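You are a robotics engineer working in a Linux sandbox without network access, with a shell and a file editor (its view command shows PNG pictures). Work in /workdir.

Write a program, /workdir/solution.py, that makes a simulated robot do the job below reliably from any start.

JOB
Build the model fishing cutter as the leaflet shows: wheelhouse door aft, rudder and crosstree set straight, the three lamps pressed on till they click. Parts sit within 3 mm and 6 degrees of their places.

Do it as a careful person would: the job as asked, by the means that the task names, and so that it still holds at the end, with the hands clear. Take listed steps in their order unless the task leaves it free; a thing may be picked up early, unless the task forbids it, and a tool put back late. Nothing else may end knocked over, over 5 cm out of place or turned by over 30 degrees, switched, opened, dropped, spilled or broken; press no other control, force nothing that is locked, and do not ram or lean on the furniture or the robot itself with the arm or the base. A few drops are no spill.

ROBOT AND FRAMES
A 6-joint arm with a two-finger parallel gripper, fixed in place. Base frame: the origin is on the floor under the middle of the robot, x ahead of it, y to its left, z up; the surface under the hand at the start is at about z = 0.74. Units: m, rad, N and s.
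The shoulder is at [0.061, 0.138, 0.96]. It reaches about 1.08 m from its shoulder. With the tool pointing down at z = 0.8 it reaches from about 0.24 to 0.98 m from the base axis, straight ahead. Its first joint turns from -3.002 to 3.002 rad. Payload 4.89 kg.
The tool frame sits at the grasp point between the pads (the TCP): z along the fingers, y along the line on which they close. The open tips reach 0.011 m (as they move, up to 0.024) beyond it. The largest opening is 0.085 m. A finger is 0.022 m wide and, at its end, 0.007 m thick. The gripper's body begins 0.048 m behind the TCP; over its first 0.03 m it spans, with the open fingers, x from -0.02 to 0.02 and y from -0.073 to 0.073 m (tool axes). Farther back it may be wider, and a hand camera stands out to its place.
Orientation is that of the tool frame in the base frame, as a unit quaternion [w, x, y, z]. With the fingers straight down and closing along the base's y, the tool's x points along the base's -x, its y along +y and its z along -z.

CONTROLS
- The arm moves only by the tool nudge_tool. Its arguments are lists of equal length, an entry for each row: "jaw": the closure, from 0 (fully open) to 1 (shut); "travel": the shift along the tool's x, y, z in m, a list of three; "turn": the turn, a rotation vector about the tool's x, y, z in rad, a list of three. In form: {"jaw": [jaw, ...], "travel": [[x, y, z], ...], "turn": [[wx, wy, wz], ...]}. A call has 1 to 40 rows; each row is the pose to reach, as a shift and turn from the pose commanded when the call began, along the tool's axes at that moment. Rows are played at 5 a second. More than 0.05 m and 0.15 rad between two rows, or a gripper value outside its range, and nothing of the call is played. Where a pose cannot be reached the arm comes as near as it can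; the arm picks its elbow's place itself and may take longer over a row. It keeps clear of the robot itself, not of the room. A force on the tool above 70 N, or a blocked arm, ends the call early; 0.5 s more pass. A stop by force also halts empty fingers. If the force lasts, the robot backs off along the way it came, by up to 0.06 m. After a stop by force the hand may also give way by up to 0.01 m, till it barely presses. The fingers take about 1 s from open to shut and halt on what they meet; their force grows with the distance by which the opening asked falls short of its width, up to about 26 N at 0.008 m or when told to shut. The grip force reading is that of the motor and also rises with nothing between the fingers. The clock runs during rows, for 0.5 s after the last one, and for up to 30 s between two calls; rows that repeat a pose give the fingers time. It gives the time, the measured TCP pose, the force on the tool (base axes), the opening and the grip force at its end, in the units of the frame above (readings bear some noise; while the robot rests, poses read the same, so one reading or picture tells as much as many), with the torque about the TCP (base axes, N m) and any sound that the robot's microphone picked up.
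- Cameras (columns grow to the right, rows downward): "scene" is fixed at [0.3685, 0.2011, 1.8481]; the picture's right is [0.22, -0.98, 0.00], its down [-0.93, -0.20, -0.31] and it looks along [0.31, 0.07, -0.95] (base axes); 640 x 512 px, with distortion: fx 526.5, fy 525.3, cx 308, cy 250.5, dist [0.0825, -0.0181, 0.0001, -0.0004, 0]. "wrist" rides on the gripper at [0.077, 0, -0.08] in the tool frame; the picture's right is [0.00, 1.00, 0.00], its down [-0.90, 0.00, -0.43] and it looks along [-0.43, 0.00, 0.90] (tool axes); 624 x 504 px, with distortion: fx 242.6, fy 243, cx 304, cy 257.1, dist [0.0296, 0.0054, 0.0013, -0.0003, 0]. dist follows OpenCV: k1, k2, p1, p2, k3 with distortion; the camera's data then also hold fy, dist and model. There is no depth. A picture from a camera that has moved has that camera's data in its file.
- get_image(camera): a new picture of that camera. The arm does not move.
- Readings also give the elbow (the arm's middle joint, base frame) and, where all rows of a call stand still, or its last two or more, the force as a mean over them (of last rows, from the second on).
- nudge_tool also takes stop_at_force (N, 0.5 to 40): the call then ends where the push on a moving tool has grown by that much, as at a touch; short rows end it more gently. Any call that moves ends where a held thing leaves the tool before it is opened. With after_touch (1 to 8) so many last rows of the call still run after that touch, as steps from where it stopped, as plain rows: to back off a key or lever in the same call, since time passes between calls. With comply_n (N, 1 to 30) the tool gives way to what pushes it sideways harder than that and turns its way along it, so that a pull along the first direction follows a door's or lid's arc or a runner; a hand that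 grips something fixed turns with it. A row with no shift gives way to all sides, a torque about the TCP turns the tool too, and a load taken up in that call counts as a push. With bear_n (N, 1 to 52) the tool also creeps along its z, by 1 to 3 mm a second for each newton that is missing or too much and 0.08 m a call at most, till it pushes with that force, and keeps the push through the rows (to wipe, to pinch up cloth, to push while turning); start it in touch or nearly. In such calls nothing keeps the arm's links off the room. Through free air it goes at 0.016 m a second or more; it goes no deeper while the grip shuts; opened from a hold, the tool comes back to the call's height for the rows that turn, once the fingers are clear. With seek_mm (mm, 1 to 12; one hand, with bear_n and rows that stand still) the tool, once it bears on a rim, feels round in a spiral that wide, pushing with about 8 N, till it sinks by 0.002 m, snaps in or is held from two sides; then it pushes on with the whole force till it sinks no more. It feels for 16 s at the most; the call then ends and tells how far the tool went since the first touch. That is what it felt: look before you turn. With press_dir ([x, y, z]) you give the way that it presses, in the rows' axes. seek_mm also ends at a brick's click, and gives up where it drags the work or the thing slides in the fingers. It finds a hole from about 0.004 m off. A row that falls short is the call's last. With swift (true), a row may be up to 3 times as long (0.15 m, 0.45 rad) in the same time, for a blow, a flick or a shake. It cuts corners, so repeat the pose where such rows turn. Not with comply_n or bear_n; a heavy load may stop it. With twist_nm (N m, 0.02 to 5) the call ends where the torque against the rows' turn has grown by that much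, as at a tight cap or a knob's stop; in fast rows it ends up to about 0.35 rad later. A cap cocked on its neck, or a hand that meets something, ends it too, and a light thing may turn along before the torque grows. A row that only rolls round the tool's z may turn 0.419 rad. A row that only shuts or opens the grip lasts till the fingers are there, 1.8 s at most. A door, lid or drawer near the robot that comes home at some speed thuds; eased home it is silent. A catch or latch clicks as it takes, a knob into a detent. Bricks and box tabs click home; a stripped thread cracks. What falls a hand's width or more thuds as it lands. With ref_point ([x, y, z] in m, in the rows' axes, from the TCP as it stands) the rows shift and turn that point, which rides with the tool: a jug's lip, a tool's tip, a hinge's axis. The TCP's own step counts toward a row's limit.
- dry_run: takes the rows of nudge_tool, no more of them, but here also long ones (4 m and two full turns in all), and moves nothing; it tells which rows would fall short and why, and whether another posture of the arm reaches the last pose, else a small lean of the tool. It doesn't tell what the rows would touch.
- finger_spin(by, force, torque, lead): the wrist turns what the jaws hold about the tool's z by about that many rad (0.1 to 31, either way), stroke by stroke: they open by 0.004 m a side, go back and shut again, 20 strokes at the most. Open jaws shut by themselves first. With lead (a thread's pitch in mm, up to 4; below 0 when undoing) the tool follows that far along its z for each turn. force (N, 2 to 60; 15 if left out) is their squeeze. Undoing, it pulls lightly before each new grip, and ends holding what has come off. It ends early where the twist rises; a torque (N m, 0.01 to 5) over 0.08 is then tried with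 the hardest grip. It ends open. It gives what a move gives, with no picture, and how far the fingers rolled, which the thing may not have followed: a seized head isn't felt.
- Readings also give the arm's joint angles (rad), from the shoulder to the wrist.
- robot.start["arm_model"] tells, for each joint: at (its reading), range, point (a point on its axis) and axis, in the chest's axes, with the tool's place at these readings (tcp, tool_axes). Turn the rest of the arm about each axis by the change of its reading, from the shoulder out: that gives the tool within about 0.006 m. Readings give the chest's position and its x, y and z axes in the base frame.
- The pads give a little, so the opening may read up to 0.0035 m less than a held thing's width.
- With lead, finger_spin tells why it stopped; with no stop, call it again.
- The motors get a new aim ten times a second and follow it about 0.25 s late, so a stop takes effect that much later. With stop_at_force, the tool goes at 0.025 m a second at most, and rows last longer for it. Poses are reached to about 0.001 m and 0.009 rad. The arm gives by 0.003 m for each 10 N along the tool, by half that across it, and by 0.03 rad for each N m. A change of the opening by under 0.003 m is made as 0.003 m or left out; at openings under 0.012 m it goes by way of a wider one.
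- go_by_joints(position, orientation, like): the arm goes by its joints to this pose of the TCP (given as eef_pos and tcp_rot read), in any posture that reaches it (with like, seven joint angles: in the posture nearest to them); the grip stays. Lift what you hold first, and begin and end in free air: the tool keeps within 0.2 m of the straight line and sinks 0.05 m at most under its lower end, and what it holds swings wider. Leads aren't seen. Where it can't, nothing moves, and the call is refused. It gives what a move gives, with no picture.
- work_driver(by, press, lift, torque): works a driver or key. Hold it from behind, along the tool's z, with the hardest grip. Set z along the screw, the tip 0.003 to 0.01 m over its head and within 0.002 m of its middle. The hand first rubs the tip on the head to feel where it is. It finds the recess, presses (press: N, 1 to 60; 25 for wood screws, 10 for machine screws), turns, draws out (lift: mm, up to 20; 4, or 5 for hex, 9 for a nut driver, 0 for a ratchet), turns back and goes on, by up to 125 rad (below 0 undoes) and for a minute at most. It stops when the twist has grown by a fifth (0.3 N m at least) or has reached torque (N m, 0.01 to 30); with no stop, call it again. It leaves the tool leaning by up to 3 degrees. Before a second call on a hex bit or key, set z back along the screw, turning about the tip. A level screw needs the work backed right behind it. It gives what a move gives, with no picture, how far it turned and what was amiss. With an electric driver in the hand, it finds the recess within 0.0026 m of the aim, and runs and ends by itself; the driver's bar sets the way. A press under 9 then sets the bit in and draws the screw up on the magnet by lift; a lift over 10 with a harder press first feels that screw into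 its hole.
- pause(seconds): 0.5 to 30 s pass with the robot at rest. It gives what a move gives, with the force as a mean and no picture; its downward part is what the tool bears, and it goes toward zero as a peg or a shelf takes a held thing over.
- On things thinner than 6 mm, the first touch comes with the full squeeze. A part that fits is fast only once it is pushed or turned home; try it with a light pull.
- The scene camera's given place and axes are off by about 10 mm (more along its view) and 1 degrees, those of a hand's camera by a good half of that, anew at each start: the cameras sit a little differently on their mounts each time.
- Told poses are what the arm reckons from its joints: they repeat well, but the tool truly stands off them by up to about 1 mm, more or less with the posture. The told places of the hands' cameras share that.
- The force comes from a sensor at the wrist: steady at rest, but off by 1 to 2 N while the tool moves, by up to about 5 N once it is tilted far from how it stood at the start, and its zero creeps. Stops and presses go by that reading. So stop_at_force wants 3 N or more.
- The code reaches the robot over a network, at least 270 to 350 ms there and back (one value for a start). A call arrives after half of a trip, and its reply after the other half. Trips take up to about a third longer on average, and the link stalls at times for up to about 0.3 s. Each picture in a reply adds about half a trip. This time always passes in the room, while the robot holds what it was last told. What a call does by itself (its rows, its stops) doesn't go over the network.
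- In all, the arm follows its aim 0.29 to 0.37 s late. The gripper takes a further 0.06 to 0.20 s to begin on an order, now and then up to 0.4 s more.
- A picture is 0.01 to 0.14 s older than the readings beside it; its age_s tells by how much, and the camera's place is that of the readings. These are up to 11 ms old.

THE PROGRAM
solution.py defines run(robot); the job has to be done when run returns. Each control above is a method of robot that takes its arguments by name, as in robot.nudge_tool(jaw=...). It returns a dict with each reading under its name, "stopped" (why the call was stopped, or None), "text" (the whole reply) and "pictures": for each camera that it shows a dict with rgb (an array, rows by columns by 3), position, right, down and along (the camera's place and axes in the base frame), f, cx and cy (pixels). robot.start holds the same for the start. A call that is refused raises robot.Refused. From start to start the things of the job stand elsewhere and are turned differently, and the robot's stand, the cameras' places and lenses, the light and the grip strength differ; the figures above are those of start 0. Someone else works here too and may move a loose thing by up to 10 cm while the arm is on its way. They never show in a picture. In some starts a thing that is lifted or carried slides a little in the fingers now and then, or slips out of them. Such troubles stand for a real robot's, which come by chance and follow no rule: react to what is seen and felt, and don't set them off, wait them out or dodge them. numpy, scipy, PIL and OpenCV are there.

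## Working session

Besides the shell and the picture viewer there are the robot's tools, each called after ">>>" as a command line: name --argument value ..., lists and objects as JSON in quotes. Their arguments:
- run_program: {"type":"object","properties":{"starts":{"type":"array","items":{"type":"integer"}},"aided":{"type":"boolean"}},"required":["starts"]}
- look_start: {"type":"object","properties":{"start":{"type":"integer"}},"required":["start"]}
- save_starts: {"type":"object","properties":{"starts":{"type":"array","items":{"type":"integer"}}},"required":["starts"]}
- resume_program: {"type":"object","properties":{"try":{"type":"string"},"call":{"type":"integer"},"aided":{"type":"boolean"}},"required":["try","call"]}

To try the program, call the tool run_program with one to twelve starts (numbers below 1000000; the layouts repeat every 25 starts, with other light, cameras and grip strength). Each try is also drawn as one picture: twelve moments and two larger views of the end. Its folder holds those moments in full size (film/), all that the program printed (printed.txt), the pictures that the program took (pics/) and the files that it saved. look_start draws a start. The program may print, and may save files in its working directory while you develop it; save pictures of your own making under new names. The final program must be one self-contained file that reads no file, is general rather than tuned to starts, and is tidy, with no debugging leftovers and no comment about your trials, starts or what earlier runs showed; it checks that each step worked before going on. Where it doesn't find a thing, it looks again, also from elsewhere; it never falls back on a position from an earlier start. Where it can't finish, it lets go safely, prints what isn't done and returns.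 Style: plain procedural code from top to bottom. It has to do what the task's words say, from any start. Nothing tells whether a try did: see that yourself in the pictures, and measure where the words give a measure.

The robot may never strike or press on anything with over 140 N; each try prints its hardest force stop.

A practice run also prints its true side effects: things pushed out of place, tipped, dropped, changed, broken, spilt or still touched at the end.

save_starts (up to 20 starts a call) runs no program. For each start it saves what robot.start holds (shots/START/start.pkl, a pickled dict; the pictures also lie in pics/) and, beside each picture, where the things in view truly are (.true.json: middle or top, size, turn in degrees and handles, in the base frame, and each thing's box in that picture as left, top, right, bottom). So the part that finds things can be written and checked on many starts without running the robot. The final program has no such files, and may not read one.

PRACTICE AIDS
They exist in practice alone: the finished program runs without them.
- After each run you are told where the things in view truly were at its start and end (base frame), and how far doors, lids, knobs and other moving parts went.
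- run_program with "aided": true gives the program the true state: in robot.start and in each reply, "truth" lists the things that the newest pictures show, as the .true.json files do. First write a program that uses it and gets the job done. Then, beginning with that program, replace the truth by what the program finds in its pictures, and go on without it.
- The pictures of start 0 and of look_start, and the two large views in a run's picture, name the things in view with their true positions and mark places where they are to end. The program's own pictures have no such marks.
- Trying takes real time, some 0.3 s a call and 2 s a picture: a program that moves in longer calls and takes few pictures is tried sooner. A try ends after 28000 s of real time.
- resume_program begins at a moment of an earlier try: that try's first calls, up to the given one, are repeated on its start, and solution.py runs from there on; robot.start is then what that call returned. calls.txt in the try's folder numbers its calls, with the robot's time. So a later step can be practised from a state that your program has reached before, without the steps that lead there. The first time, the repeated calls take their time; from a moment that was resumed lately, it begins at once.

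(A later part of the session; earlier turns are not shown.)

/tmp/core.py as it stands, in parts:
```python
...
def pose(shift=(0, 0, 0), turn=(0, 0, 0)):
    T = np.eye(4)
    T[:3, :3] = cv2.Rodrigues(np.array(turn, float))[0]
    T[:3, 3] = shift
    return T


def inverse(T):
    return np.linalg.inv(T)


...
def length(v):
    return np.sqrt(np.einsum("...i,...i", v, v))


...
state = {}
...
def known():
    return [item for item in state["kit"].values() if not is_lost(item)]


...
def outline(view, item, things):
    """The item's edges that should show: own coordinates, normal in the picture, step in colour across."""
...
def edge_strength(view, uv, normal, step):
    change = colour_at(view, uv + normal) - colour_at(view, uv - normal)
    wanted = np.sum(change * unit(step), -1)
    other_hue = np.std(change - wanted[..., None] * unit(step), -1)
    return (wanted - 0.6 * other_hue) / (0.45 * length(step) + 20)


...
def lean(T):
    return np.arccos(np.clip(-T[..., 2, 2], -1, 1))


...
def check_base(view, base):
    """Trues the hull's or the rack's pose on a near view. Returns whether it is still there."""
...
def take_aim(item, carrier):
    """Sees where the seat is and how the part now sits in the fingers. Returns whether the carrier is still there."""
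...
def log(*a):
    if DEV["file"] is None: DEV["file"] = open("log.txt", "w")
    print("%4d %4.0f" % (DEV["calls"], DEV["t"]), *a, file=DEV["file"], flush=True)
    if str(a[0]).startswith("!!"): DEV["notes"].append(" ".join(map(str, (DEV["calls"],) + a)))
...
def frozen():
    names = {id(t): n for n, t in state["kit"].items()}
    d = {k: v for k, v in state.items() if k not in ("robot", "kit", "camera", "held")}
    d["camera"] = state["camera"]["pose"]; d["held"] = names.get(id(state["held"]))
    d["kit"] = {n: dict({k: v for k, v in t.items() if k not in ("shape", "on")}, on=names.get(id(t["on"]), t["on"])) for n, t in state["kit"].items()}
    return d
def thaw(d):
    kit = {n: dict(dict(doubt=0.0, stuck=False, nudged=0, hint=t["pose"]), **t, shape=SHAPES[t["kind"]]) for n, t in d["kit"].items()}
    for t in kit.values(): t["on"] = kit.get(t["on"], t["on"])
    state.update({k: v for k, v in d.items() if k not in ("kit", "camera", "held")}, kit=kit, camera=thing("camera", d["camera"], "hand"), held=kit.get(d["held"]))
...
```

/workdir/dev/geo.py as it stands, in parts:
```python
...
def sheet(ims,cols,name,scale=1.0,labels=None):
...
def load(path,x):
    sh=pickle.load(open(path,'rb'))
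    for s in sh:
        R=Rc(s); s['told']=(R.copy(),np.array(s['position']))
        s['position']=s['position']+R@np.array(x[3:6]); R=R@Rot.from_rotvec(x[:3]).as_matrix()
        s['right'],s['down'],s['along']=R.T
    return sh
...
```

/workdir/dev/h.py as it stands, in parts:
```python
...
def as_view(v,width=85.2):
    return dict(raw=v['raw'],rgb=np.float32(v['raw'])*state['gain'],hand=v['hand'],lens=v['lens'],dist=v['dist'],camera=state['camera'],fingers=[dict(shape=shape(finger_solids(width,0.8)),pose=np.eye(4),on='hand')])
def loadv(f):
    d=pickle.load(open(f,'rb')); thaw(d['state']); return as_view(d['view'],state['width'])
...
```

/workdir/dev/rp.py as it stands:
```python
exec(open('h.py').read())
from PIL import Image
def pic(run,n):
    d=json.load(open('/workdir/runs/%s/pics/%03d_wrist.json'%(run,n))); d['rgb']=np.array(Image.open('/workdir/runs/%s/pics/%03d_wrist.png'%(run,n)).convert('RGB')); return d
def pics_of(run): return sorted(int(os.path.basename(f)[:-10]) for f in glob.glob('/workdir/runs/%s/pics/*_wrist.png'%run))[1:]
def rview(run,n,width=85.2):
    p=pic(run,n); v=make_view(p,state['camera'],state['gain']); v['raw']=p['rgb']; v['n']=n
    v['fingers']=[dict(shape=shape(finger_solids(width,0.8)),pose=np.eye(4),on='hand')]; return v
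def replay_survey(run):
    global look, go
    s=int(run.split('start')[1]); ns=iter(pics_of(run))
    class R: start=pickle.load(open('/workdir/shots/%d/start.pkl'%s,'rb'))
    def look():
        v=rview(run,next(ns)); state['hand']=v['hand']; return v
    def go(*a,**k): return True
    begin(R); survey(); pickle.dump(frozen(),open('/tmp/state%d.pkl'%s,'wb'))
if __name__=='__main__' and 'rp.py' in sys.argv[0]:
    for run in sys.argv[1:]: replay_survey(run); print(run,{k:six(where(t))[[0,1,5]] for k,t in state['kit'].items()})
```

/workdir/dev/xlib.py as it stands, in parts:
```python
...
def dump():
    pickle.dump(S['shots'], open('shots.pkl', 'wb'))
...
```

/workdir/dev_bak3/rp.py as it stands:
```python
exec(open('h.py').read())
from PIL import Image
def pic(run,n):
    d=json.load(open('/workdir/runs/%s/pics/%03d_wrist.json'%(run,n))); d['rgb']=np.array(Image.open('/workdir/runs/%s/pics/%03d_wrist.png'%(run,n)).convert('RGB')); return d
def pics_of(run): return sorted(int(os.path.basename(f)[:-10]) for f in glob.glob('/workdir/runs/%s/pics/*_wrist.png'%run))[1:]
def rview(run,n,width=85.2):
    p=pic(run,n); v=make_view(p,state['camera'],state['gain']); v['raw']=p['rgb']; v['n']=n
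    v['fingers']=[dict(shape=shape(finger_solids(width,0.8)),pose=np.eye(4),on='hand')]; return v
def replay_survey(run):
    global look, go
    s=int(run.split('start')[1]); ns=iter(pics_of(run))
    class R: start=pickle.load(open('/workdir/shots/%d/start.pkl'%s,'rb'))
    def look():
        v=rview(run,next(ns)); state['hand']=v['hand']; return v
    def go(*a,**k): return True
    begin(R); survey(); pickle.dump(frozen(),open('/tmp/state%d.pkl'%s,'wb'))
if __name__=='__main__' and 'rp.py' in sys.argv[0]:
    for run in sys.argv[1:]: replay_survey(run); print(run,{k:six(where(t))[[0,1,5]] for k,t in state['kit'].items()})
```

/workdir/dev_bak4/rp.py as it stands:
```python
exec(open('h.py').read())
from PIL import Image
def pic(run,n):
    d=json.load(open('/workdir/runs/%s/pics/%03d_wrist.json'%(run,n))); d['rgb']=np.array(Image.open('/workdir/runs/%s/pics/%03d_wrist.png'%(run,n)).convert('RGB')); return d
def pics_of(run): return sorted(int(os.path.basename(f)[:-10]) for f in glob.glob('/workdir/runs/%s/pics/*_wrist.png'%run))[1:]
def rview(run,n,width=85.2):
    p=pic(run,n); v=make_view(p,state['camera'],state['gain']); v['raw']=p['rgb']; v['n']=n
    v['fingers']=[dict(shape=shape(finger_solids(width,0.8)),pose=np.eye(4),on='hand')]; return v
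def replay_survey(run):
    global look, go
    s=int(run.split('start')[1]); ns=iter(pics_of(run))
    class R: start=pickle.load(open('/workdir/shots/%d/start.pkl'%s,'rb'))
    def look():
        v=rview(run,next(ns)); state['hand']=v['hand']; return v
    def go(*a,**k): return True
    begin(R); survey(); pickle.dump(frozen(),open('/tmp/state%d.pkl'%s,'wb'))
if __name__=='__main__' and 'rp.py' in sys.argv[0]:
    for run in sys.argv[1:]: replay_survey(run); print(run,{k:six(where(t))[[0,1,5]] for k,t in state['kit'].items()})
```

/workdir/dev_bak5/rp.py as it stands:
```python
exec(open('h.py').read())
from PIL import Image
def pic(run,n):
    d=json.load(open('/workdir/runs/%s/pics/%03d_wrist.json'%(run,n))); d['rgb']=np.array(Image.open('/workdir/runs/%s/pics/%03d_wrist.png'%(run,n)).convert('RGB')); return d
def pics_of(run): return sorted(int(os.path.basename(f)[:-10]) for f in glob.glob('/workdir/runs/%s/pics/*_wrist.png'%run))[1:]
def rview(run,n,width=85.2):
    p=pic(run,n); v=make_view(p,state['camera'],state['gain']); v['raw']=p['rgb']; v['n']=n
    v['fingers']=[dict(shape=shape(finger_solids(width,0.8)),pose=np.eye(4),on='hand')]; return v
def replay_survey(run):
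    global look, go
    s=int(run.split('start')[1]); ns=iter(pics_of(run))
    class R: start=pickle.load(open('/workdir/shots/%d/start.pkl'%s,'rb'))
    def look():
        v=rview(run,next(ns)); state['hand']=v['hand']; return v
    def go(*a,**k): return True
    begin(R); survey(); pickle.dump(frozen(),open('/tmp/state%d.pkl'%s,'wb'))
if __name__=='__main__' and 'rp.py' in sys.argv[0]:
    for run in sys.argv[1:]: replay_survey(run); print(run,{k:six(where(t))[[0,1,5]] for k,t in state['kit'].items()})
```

View /workdir/v/a.png

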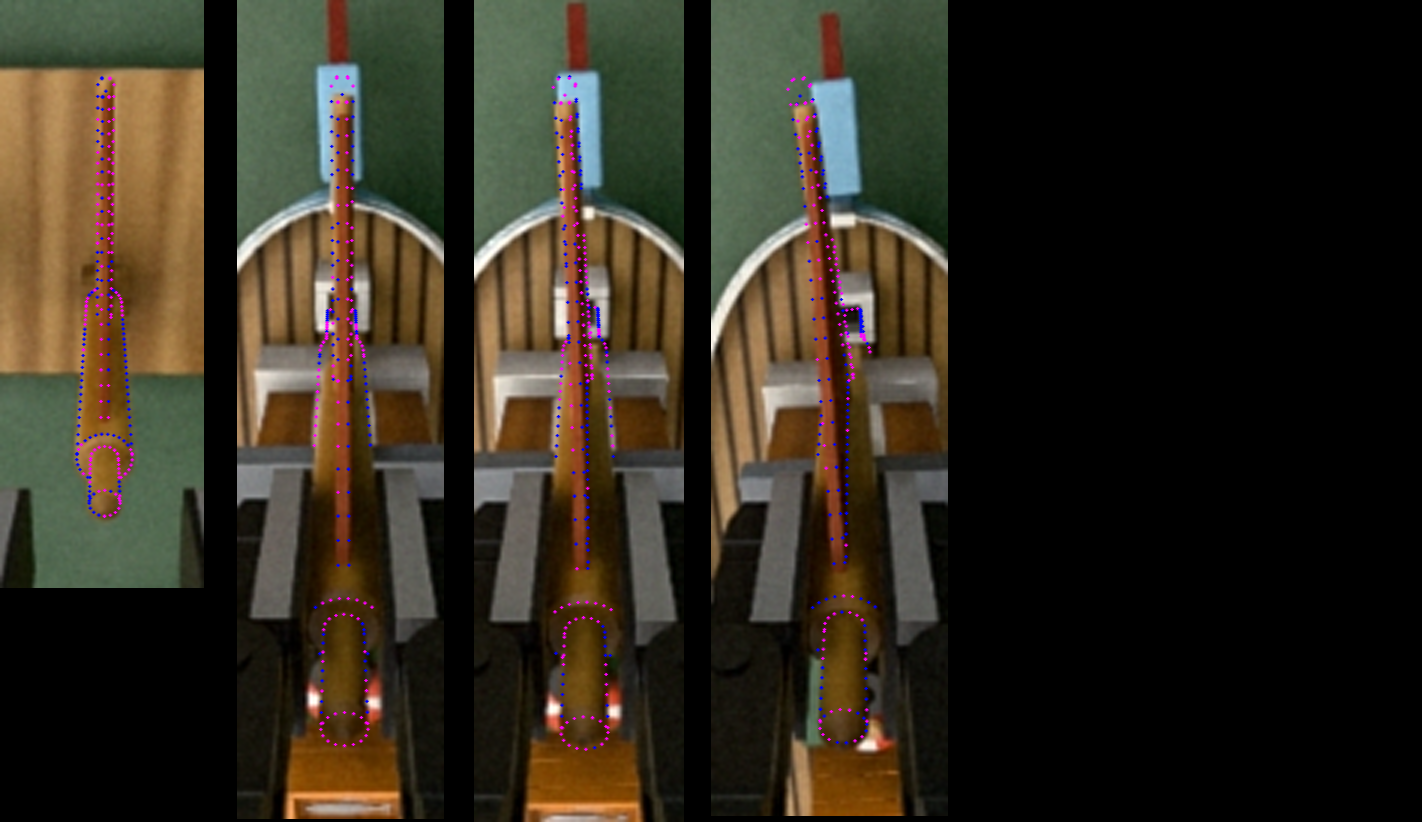

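```bash
cd /workdir/dev; python - <<'E'
import glob,re
for f in sorted(glob.glob('../runs/0[23]*/log.txt')):
    L=[l for l in open(f)]
    for i,l in enumerate(L):
        if 'hover mizzen' in l:
            nxt=[]
            for k in L[i+1:]:
                if 'hover' in k or 'confirm' in k or '==' in k: break
                if 'lowered' in k or 'sought' in k: nxt.append(k[10:].strip())
            print(f.split('/')[2],l.split()[0],l.split('mast')[1].strip(),'|',nxt[-1] if nxt else '')
E
python - <<'E'
import numpy as np,glob
from PIL import Image
import sys; sys.path.insert(0,'/workdir/dev')
from geo import sheet
import pickle
ims=[];lab=[]
for r,c in (('029_start17',274),('029_start18',267),('029_start19',288),('029_start20',250),('029_start21',298),('029_start22',299),('029_start23',244),('029_start24',267),('031_start75',270),('031_start76',264),('031_start77',245),('031_start78',263),('031_start79',248),('031_start80',312),('031_start81',278),('031_start82',241),('031_start83',268),('031_start84',262),('031_start85',283),('031_start86',259)):
    d=pickle.load(open('/workdir/runs/%s/v%04d.pkl'%(r,c),'rb')); ims.append(d['view']['raw'][110:400,255:365]); lab.append(r[-2:])
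sheet(ims,10,'a.png',1.9,lab)
E
```

```text
021_start52 498 0.71 [-0.6 -0.4  0.5] [ 0.28 -1.21 -0.11] | lowered [-0.47 -0.72 17.33]
021_start52 507 0.29 [-0.9 -0.2 -0.1] [ 0.04 -0.65 -0.11] | sought [ 0.58  1.05 -4.19]
021_start56 488 0.57 [ 0.2  0.3 -0.4] [0.21 0.75 0.47] | lowered [ 0.28 -0.08 -0.74]
021_start56 500 0.56 [0.4 0.2 0.2] [0.26 0.21 0.34] | lowered [0.25 0.09 1.98]
023_start27 132 0.72 [ 0.   0.3 -0.1] [-0.37 -0.28 -0.17] | lowered [-0.16 -0.12  0.86]
023_start33 124 0.58 [-1.3  0.3 -0.5] [-0.07 -1.07  0.48] | sought [ 3.32 -4.73  0.3 ]
023_start33 139 0.6 [0.5 0.1 0.1] [-0.06  0.06  0.22] | lowered [-0.04  0.54  0.08]
023_start56 107 0.61 [-0.9  0.  -0.1] [ 0.24 -0.25 -0.48] | lowered [-0.19  0.38  0.86]
023_start56 121 0.64 [-0.   0.1  0.3] [ 0.14 -0.19 -0.22] | lowered [0.52 0.56 1.74]
023_start61 98 0.8 [-0.1  0.1 -0.5] [ 0.2  -0.2   0.33] | lowered [0.51 0.17 0.7 ]
024_start50 113 0.66 [-0.4  0.2 -0. ] [0.15 0.37 0.41] | sought [ 0.08  0.82 -1.09]
024_start52 119 0.58 [ 0.4 -0.1 -0. ] [-0.09 -0.22 -0.07] | lowered [ 0.32  0.09 -0.13]
024_start55 125 0.46 [-0.3  0.3  0. ] [ 0.36 -0.05  0.26] | lowered [-0.03  0.46 -0.71]
024_start60 126 0.64 [0.1 0.1 0.2] [-0.08 -0.17  0.29] | lowered [-0.06  0.24 -0.28]
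027_start37 279 0.71 [ 0.1  0.3 -0.1] [0.2  0.24 0.56] | sought [ 0.61 -0.8  -1.02]
027_start38 274 0.61 [ 0. -0. -0.] [ 0.03  0.07 -0.01] | lowered [-0.11 -0.2  -0.62]
027_start39 307 0.58 [0.1 0.1 0.1] [-0.09 -0.38  0.29] | lowered [-0.41  0.06 -0.29]
027_start41 265 0.64 [-0.3  0.1  0.1] [-0.11 -0.23  0.25] | sought [-0.69 -0.53 -0.58]
029_start17 274 0.63 [-0.2  0.  -0.1] [-0.05  0.32  0.05] | sought [ 0.09  0.35 -0.54]
029_start18 267 0.71 [-0.3  0.4  0.1] [ 0.16 -0.54  0.22] | sought [ 0.18  0.96 -2.39]
029_start19 288 0.6 [ 0.5  0.1 -0.1] [0.39 0.33 0.32] | sought [-0.88 -0.46 -1.13]
029_start20 250 0.66 [-0.3  0.1  0. ] [-0.15 -0.29  0.16] | sought [ 0.14 -0.05 -0.73]
029_start21 298 0.59 [-0.1 -0.  -0. ] [ 0.42 -0.29  0.02] | sought [ 0.32  0.36 -1.8 ]
029_start22 299 0.65 [0.9 0.1 0.2] [-0.1  -0.07  0.15] | sought [ 0.72  0.91 -0.99]
029_start23 244 0.64 [-0.1 -0.   0.1] [-0.11 -0.57 -0.06] | lowered [ 0.66 -0.17 -0.66]
029_start24 267 0.53 [ 0.6 -0.4 -0.2] [ 0.13  0.63 -0.57] | lowered [0.2  0.34 0.78]
031_start75 270 0.69 [ 0.   0.1 -0. ] [-0.06  0.29  0.14] | sought [ 0.42  0.46 -1.65]
031_start76 264 0.69 [0.4 0.  0.2] [-0.08 -0.19  0.11] | sought [-0.7  -0.17 -1.09]
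031_start77 245 0.51 [0.4 0.2 0. ] [ 0.11 -0.1   0.14] | sought [-0.47  0.47 -0.93]
031_start78 263 0.68 [0. 0. 0.] [-0.09 -0.01  0.11] | sought [ 1.53  0.05 -2.59]
031_start79 248 0.66 [ 0.2  0.  -0.1] [0.02 0.06 0.11] | lowered [ 0.28  0.06 -0.72]
031_start80 312 0.5 [-0.2 -0.1 -0.1] [ 0.16 -0.23  0.05] | lowered [-0.2  -0.01 -0.32]
031_start81 278 0.7 [-0.4  0.8 -0.3] [ 0.11 -0.07  0.71] | sought [ 1.25  0.18 -0.73]
031_start82 241 0.74 [ 0.3  0.1 -0. ] [ 0.15  0.44 -0.03] | lowered [ 0.73  1.38 16.33]
031_start82 250 0.33 [-1.  -0.  -0.3] [ 0.45  0.45 -0.16] | lowered [ 0.31  3.11 13.31]
031_start82 259 0.3 [0.3 0.2 0. ] [0.17 0.04 0.08] | lowered [ 0.04 -0.72  9.93]
031_start82 301 0.59 [-0.3  0.  -0.1] [ 0.05 -0.56 -0.46] | lowered [-0.12 -0.41  1.7 ]
031_start82 315 0.67 [-0.3  0.3  0.1] [-0.01 -0.75  0.21] | sought [ 1.12  1.17 -0.93]
031_start83 268 0.7 [-0.1  0.1  0. ] [-0.03 -0.68  0.24] | sought [ 0.5   0.37 -2.7 ]
031_start84 262 0.59 [-0.1  0.1 -0.1] [-0.    0.05  0.44] | sought [ 0.85 -0.21 -1.4 ]
031_start85 283 0.67 [-0.2  0.2 -0. ] [-0.13 -0.54  0.38] | lowered [-0.09  0.12 -0.47]
031_start86 259 0.7 [ 0.2  0.2 -0. ] [ 0.35 -0.22 -0.03] | lowered [-0.14  0.2  -0.8 ]
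034_start95 341 0.51 [-0.7 -6.8  0.1] [  0.65  -1.53 -12.57] | lowered [0.51 0.38 0.97]
034_start95 383 0.55 [-0.   0.5  0.2] [-0.01 -0.64 -0.12] | lowered [ 0.32 -0.36  0.42]
034_start95 395 0.53 [0.3 0.5 0.2] [-0.02 -0.21 -0.07] | lowered [ 0.26 -0.    1.29]
034_start95 407 0.58 [0.2 0.5 0.3] [ 0.17 -0.38  0.12] | lowered [ 0.58 -0.16  0.91]
034_start95 419 0.56 [0.4 0.5 0.2] [ 0.34 -0.13  0.46] | lowered [0.13 0.24 0.66]
```

View /workdir/v/a.png

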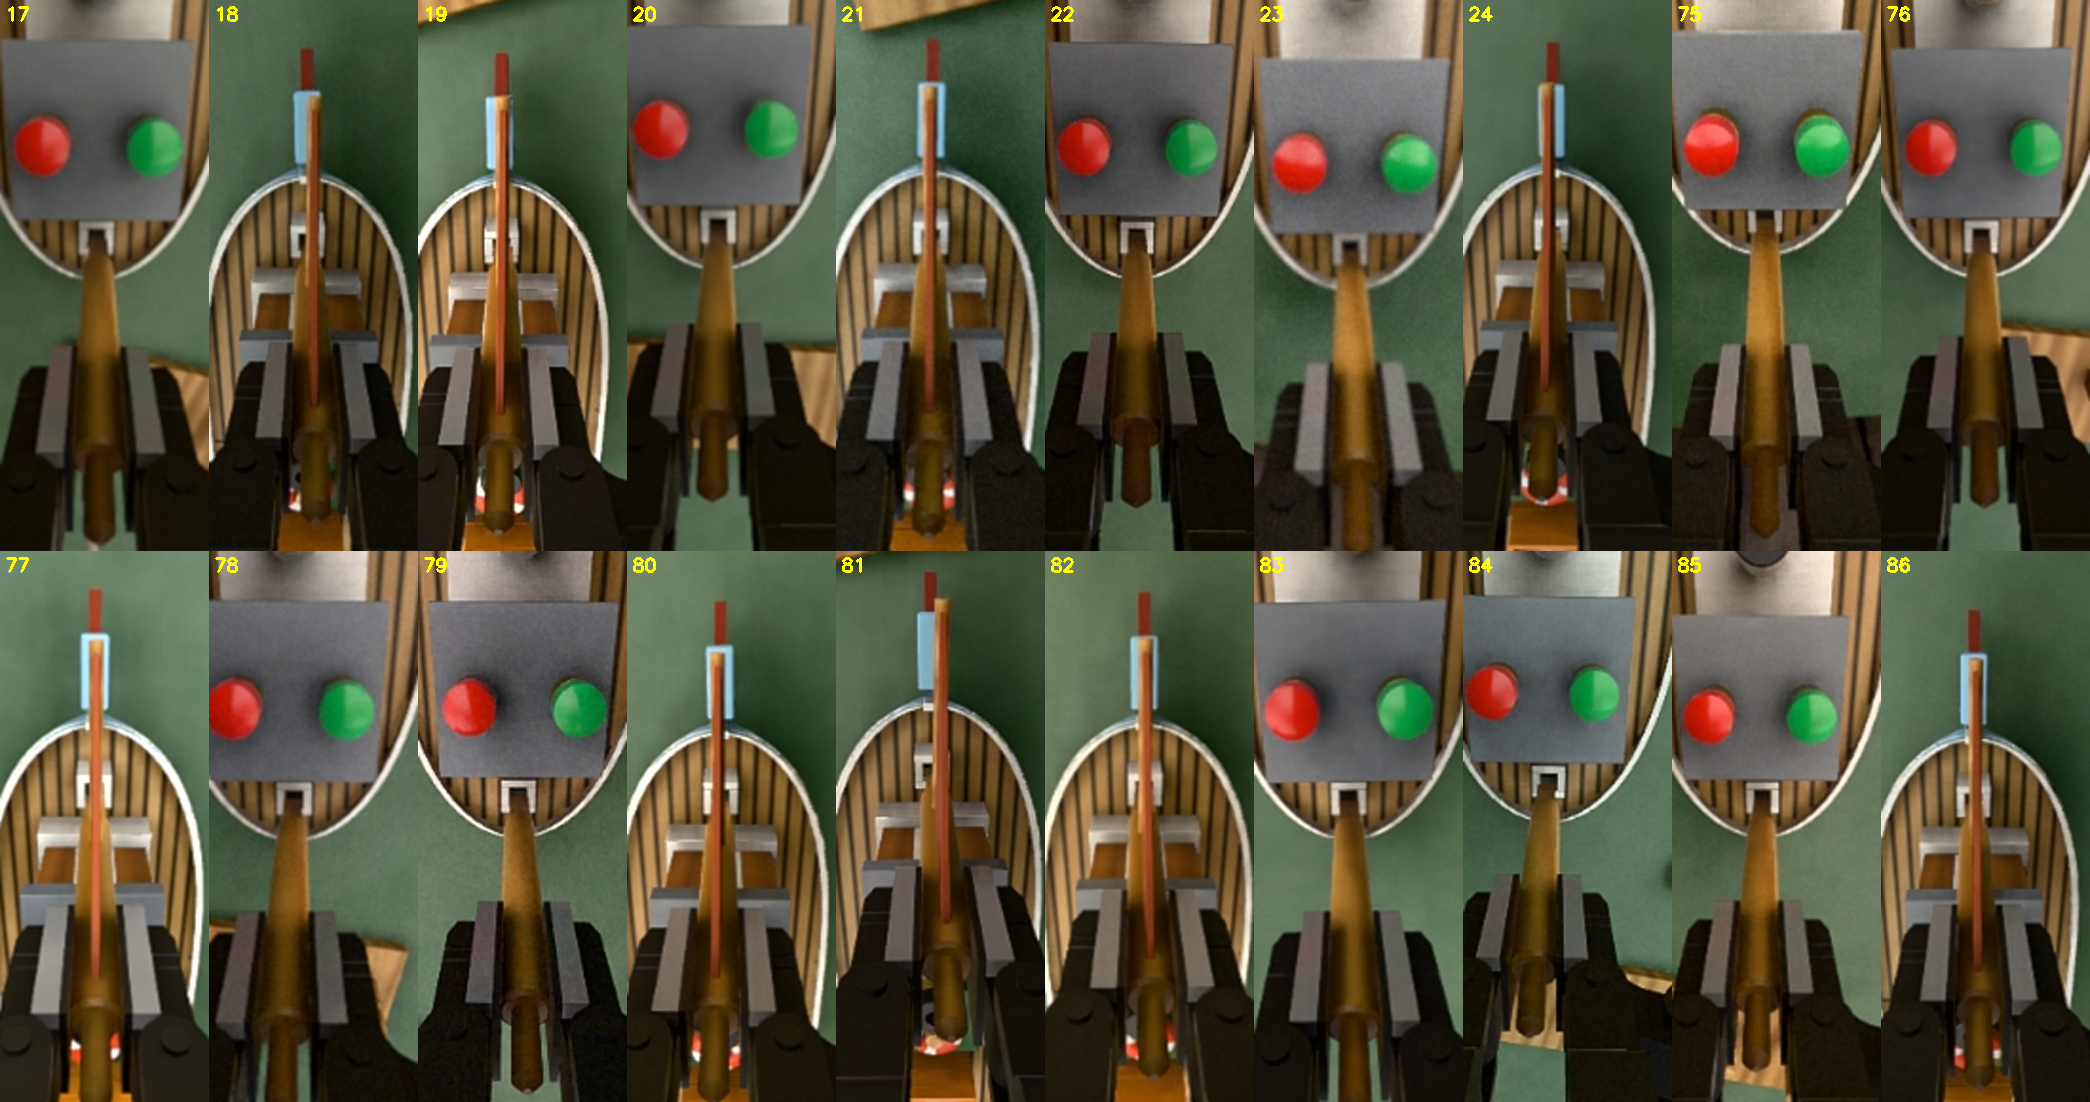

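```bash
cd /workdir/dev; cat > t67.py <<'E'
exec(open('rp.py').read())
import re
def cases():
    for f in sorted(glob.glob('../runs/02[179]_*/log.txt')+glob.glob('../runs/02[34]_*/log.txt')+glob.glob('../runs/03[14]_*/log.txt')):
        L=open(f).read().splitlines()
        for i,l in enumerate(L):
            if 'hover mizzen' in l:
                nxt=''
                for k in L[i+1:]:
                    if 'hover' in k or 'confirm' in k or '==' in k: break
                    if 'lowered' in k or 'sought' in k: nxt=k[10:].strip()
                p=f[:-7]+'v%04d.pkl'%int(l.split()[0])
                if os.path.exists(p):
                    v=loadv(p)
                    if 'hold' in state and state['held']: yield f.split('/')[2]+' '+l.split()[0]+' '+nxt, v
    for run,st,cs in (('035_start111','/tmp/st111.pkl',(277,322,366)),('032_start95','/tmp/st95.pkl',(331,340,349))):
        calls=[int(l.split()[0]) for l in open('/workdir/runs/%s/calls.txt'%run) if 'get_image' in l]; m=dict(zip(calls,pics_of(run)))
        for c in cs:
            thaw(pickle.load(open(st,'rb'))); it=state['kit']['mizzen mast']; state['hold']=inverse(pose((0,0,115.4),(0,np.pi,0))); state['held']=it; it.update(on='hand',pose=state['hold'])
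            v=rview(run,m[c],11.3); state['hand']=v['hand']; check_base(v,state['kit']['hull']); yield '%s %d FAILED'%(run,c), v
def log(*a): pass
def draw(*a,**k): pass
if __name__=='__main__' and 't67' in sys.argv[0]:
    out=[]
    for name,v in cases():
        it=state['held']; state['hand']=v['hand']
        def look(): return v
        hull=state['kit']['hull']; take_aim(it,hull if length(hull['pose'][:2,3]-v['hand'][:2,3])<260 else state['kit']['rack'])
        out.append((name,{k:v[k] for k in ('raw','hand','lens','dist')},frozen()))
    pickle.dump(out,open('/tmp/miz.pkl','wb')); print(len(out))
E
python t67.py; cat > t68.py <<'E'
exec(open('rp.py').read())
D=pickle.load(open('/tmp/miz.pkl','rb')); ims=[]
P=np.arange(-0.12,0.121,0.01)
for name,v,st in D:
    thaw(st); v=as_view(v,11.3); it=state['held']; base=it['pose']; row=[]
    for p in P:
        it['pose']=pose((0,0,14),(0,p,0))@pose((0,0,-14))@base
        e=outline(v,it,known()); w=e['normal'][:,1]**2
        s=np.clip(edge_strength(v,e['uv'],e['normal'],e['step']),0,1)
        row.append((w*s).sum())
    row=np.array(row); toward=base[0,0]<0
    print('%-52s'%name,'T' if toward else 'A','lean %2.0f'%np.degrees(lean(v['hand'])),'best %5.2f'%P[row.argmax()],' '.join('%2.0f'%r for r in row))
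E
python t68.py
```

```text
53
021_start52 498 lowered [-0.47 -0.72 17.33]          T lean 30 best -0.00 11 11 11 12 14 15 15 17 21 27 40 55 57 51 40 32 25 29 36 38 25 13 10  9  8
021_start52 507 sought [ 0.58  1.05 -4.19]           A lean 29 best -0.12 30 29 28 29 28 26 21 16 13 12 13 13 14  9  6  4  4  8  8  5  4  5  6  6  5
021_start56 488 lowered [ 0.28 -0.08 -0.74]          T lean  0 best -0.00  3  3  3  4  4  4  4  4  3  3  4  7 10  9  8  5  5  5  6  6  7  8  7  6  5
021_start56 500 lowered [0.25 0.09 1.98]             T lean  0 best -0.00  1  2  2  3  3  3  3  3  3  3  4  7  9  8  6  5  5  5  7  8  8  7  7  6  6
023_start27 132 lowered [-0.16 -0.12  0.86]          A lean 30 best -0.00  7  7  8 10 13 16 20 24 26 29 40 54 61 50 38 33 31 28 25 19 15 14 15 13 13
023_start33 124 sought [ 3.32 -4.73  0.3 ]           A lean 30 best -0.00  9  8  6  7  8 12 13 21 31 28 33 53 61 59 41 37 40 38 32 26 25 21 16 19 22
023_start33 139 lowered [-0.04  0.54  0.08]          A lean  8 best -0.00  2  2  2  2  2  3  3  4  5  6  7  9 10  8 10  9  6  4  3  3  2  2  2  2  1
023_start56 107 lowered [-0.19  0.38  0.86]          A lean 30 best -0.00  6  7  8 10 13 16 20 25 31 31 41 67 70 69 55 47 39 28 17 18 17 17 13 13 15
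023_start56 121 lowered [0.52 0.56 1.74]             T lean  0 best  0.12  2  3  3  4  5  5  5  5  4  5  6  9 10  9  5  4  4  4  6  6  7  8  8  9 10
023_start61 98 lowered [0.51 0.17 0.7 ]              A lean 30 best -0.00  5  5  6 10 16 20 18 21 28 34 42 73 82 75 52 38 36 30 20 12 12 10  9  9  8
024_start50 113 sought [ 0.08  0.82 -1.09]           A lean 15 best -0.00  2  1  1  1  1  1  1  1  1  2  3  2  7  2  2  2  1  1  1  1  1  1  2  2  2
024_start52 119 lowered [ 0.32  0.09 -0.13]          T lean  0 best -0.00  2  2  2  2  2  2  3  3  4  5  7  9 10  8  6  6  6  5  4  3  3  4  4  5  4
024_start55 125 lowered [-0.03  0.46 -0.71]          T lean  0 best -0.00  2  2  2  2  2  3  4  4  5  5  5  6  7  4  3  4  4  3  3  3  3  4  3  4  4
024_start60 126 lowered [-0.06  0.24 -0.28]          A lean  0 best  0.04  2  2  2  2  2  2  2  3  4  4  5  5  5  5  5  4  9  8  3  3  2  2  5  3  3
027_start37 279 sought [ 0.61 -0.8  -1.02]           T lean  0 best -0.00  2  2  2  2  2  2  2  4  4  5  6  7  9  8  4  5  5  2  2  2  2  1  1  1  1
027_start38 274 lowered [-0.11 -0.2  -0.62]          A lean  0 best  0.04  2  2  2  2  2  3  4  5  6  6  7  7  7  6  6  5  9  8  5  2  2  2  2  5  2
027_start39 307 lowered [-0.41  0.06 -0.29]          A lean  0 best  0.04  2  1  2  2  2  2  3  5  5  5  4  4  4  3  4  3  7  5  2  2  2  2  2  2  2
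027_start41 265 sought [-0.69 -0.53 -0.58]           A lean  8 best  0.05  3  3  2  2  2  2  2  2  2  3  3  3  4  4  4  3  6  7  4  2  2  2  2  2  2
029_start17 274 sought [ 0.09  0.35 -0.54]           A lean  0 best  0.04  2  2  3  3  3  3  3  3  3  3  3  4  5  4  4  6  8  6  3  3  3  3  3  3  3
029_start18 267 sought [ 0.18  0.96 -2.39]           T lean  0 best -0.01  2  2  2  2  2  3  3  3  4  6  7  8  8  6  6  7  8  5  3  2  2  2  2  2  2
029_start19 288 sought [-0.88 -0.46 -1.13]           T lean  0 best -0.00  2  2  2  2  2  2  2  3  3  4  5  6  8  8  6  4  3  3  3  3  3  4  3  3  3
029_start20 250 sought [ 0.14 -0.05 -0.73]           A lean  0 best  0.05  2  2  3  3  4  4  4  3  4  3  3  4  4  4  4  3  6  7  5  2  2  3  3  4  3
029_start21 298 sought [ 0.32  0.36 -1.8 ]           T lean  0 best -0.00  2  2  2  2  2  2  2  3  3  4  5  7  7  4  7  7  5  4  3  2  2  2  2  2  2
029_start22 299 sought [ 0.72  0.91 -0.99]           A lean  0 best  0.02  2  2  1  2  2  3  4  4  4  4  4  4  5  4  8  8  4  3  3  3  3  3  3  3  3
029_start23 244 lowered [ 0.66 -0.17 -0.66]          A lean  0 best  0.04  2  2  1  2  2  2  2  3  4  5  6  7  7  7  6  5  8  7  5  2  2  1  1  1  1
029_start24 267 lowered [0.2  0.34 0.78]             T lean  0 best -0.00  2  2  2  2  2  3  3  4  4  4  6  7  9  6  6  3  3  6  6  6  6  6  4  4  4
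031_start75 270 sought [ 0.42  0.46 -1.65]           A lean  8 best -0.00  1  1  1  1  1  1  1  1  3  4  5  6  7  7  5  4  4  5  2  2  1  1  1  1  1
031_start76 264 sought [-0.7  -0.17 -1.09]           A lean  0 best  0.04  1  1  2  2  2  2  2  4  5  5  6  7  8  7  6  9 10  8  3  3  3  3  4  2  2
031_start77 245 sought [-0.47  0.47 -0.93]           T lean  0 best -0.00  1  2  2  2  2  3  3  4  5  5  7  8  9  7  4  6  7  6  3  2  2  1  1  1  1
031_start78 263 sought [ 1.53  0.05 -2.59]           A lean  0 best  0.04  2  2  1  1  1  2  3  4  4  4  4  5  6  5  4  7  8  5  2  2  2  2  2  2  2
031_start79 248 lowered [ 0.28  0.06 -0.72]          A lean  0 best  0.04  1  1  1  1  2  3  3  4  3  3  4  4  4  4  4  6  8  6  3  3  3  3  3  3  3
031_start80 312 lowered [-0.2  -0.01 -0.32]          T lean  0 best -0.00  1  2  2  2  2  2  2  2  3  4  6  9  9  7  5  6  8  6  4  3  3  2  2  2  2
031_start81 278 sought [ 1.25  0.18 -0.73]           T lean  0 best -0.00  2  3  4  4  4  4  3  3  3  3  4  6  7  6  4  7  7  4  4  5  5  4  6  6  7
031_start82 241 lowered [ 0.73  1.38 16.33]          T lean  0 best -0.00  3  3  3  3  3  3  4  4  5  6  5  6  8  7  5  4  3  3  3  3  3  3  3  3  3
031_start82 250 lowered [ 0.31  3.11 13.31]          T lean  0 best -0.00  5  5  5  5  5  6  8  6  8  8  9 13 14 13 11 10 12 11  8  5  5  5  5  4  4
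031_start82 259 lowered [ 0.04 -0.72  9.93]          T lean  1 best -0.04  4  4  4  5  7  7  6  7  9  9  7  6  6  6  5  7  9  9  6  5  5  5  5  5  5
031_start82 301 lowered [-0.12 -0.41  1.7 ]          A lean 30 best -0.00  5  5  8 11 14 17 17 25 30 32 37 62 69 66 50 42 39 34 23 17 15 13 11 13 15
031_start82 315 sought [ 1.12  1.17 -0.93]           T lean  0 best -0.00  2  2  3  2  3  3  4  4  4  4  5  7  7  5  5  6  6  3  4  4  2  2  2  3  3
031_start83 268 sought [ 0.5   0.37 -2.7 ]           A lean  0 best  0.05  2  2  2  1  2  2  2  2  3  4  5  6  7  6  5  5  4  8  7  3  2  2  2  2  1
031_start84 262 sought [ 0.85 -0.21 -1.4 ]           A lean  1 best  0.11  2  2  2  3  3  3  3  3  3  3  4  4  5  4  4  4  4  7  7  2  3  5  5  9  7
031_start85 283 lowered [-0.09  0.12 -0.47]          A lean  0 best  0.04  2  2  1  2  2  3  3  4  5  5  6  6  6  5  6  5  9  9  6  3  3  3  3  3  3
031_start86 259 lowered [-0.14  0.2  -0.8 ]          T lean  0 best -0.00  2  3  3  2  2  2  2  2  3  5  7  9  9  8  7  8  8  6  3  3  3  3  2  2  3
034_start95 341 lowered [0.51 0.38 0.97]             T lean  0 best -0.03  7  8  8  8  7  7  6  7  8  9  8  5  7  5  3  2  2  2  3  3  4  6  7  7  5
034_start95 383 lowered [ 0.32 -0.36  0.42]          T lean  0 best -0.01  3  3  3  4  6  6  6  6  6  6  6  7  7  5  6  6  4  3  2  2  2  2  3  3  3
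034_start95 395 lowered [ 0.26 -0.    1.29]          T lean  0 best -0.03  3  3  3  4  5  6  7  7  8  9  7  5  5  4  5  5  3  2  2  2  1  1  2  4  4
034_start95 407 lowered [ 0.58 -0.16  0.91]          T lean  0 best -0.00  3  3  3  3  4  5  6  7  7  7  8  9  9  5  7  6  5  4  3  3  2  2  2  2  3
034_start95 419 lowered [0.13 0.24 0.66]             T lean  0 best -0.00  3  3  4  4  5  6  7  7  7  6  7  8  9  6  7  5  3  2  2  2  2  2  2  2  2
035_start111 277 FAILED                              T lean  0 best -0.07  4  5  4  6  8  9  8  6  3  3  2  2  2  2  2  3  7  7  6  2  2  3  3  3  3
035_start111 322 FAILED                              T lean  1 best -0.09  6  7 10 10  8  6  6  5  5  4  3  3  5  6  7  5  3  2  2  2  2  2  2  3  3
035_start111 366 FAILED                              T lean  1 best  0.01  4  7  7  4  3  4  3  4  6  6  6  8  7  9  8  4  4  3  3  3  3  3  3  3  3
032_start95 331 FAILED                               T lean  0 best -0.03  5  4  4  3  3  3  4  5  7  8  7  7  7  6  7  6  4  5  4  4  3  3  3  5  5
032_start95 340 FAILED                               T lean  1 best -0.03  6  6  6  6  6  7  9 11 12 13 11  9  9  8  6  8  9  6  4  3  5  5  5  4  3
032_start95 349 FAILED                               T lean  1 best -0.00  8  8  8  7  7  7  9 12 12 14 14 15 16 15 14 14 14 15 11  8  8  7  8  8  8
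```

```bash
cd /workdir; cmp solution.py dev/final_v4.py && echo same
```

```text
same
```

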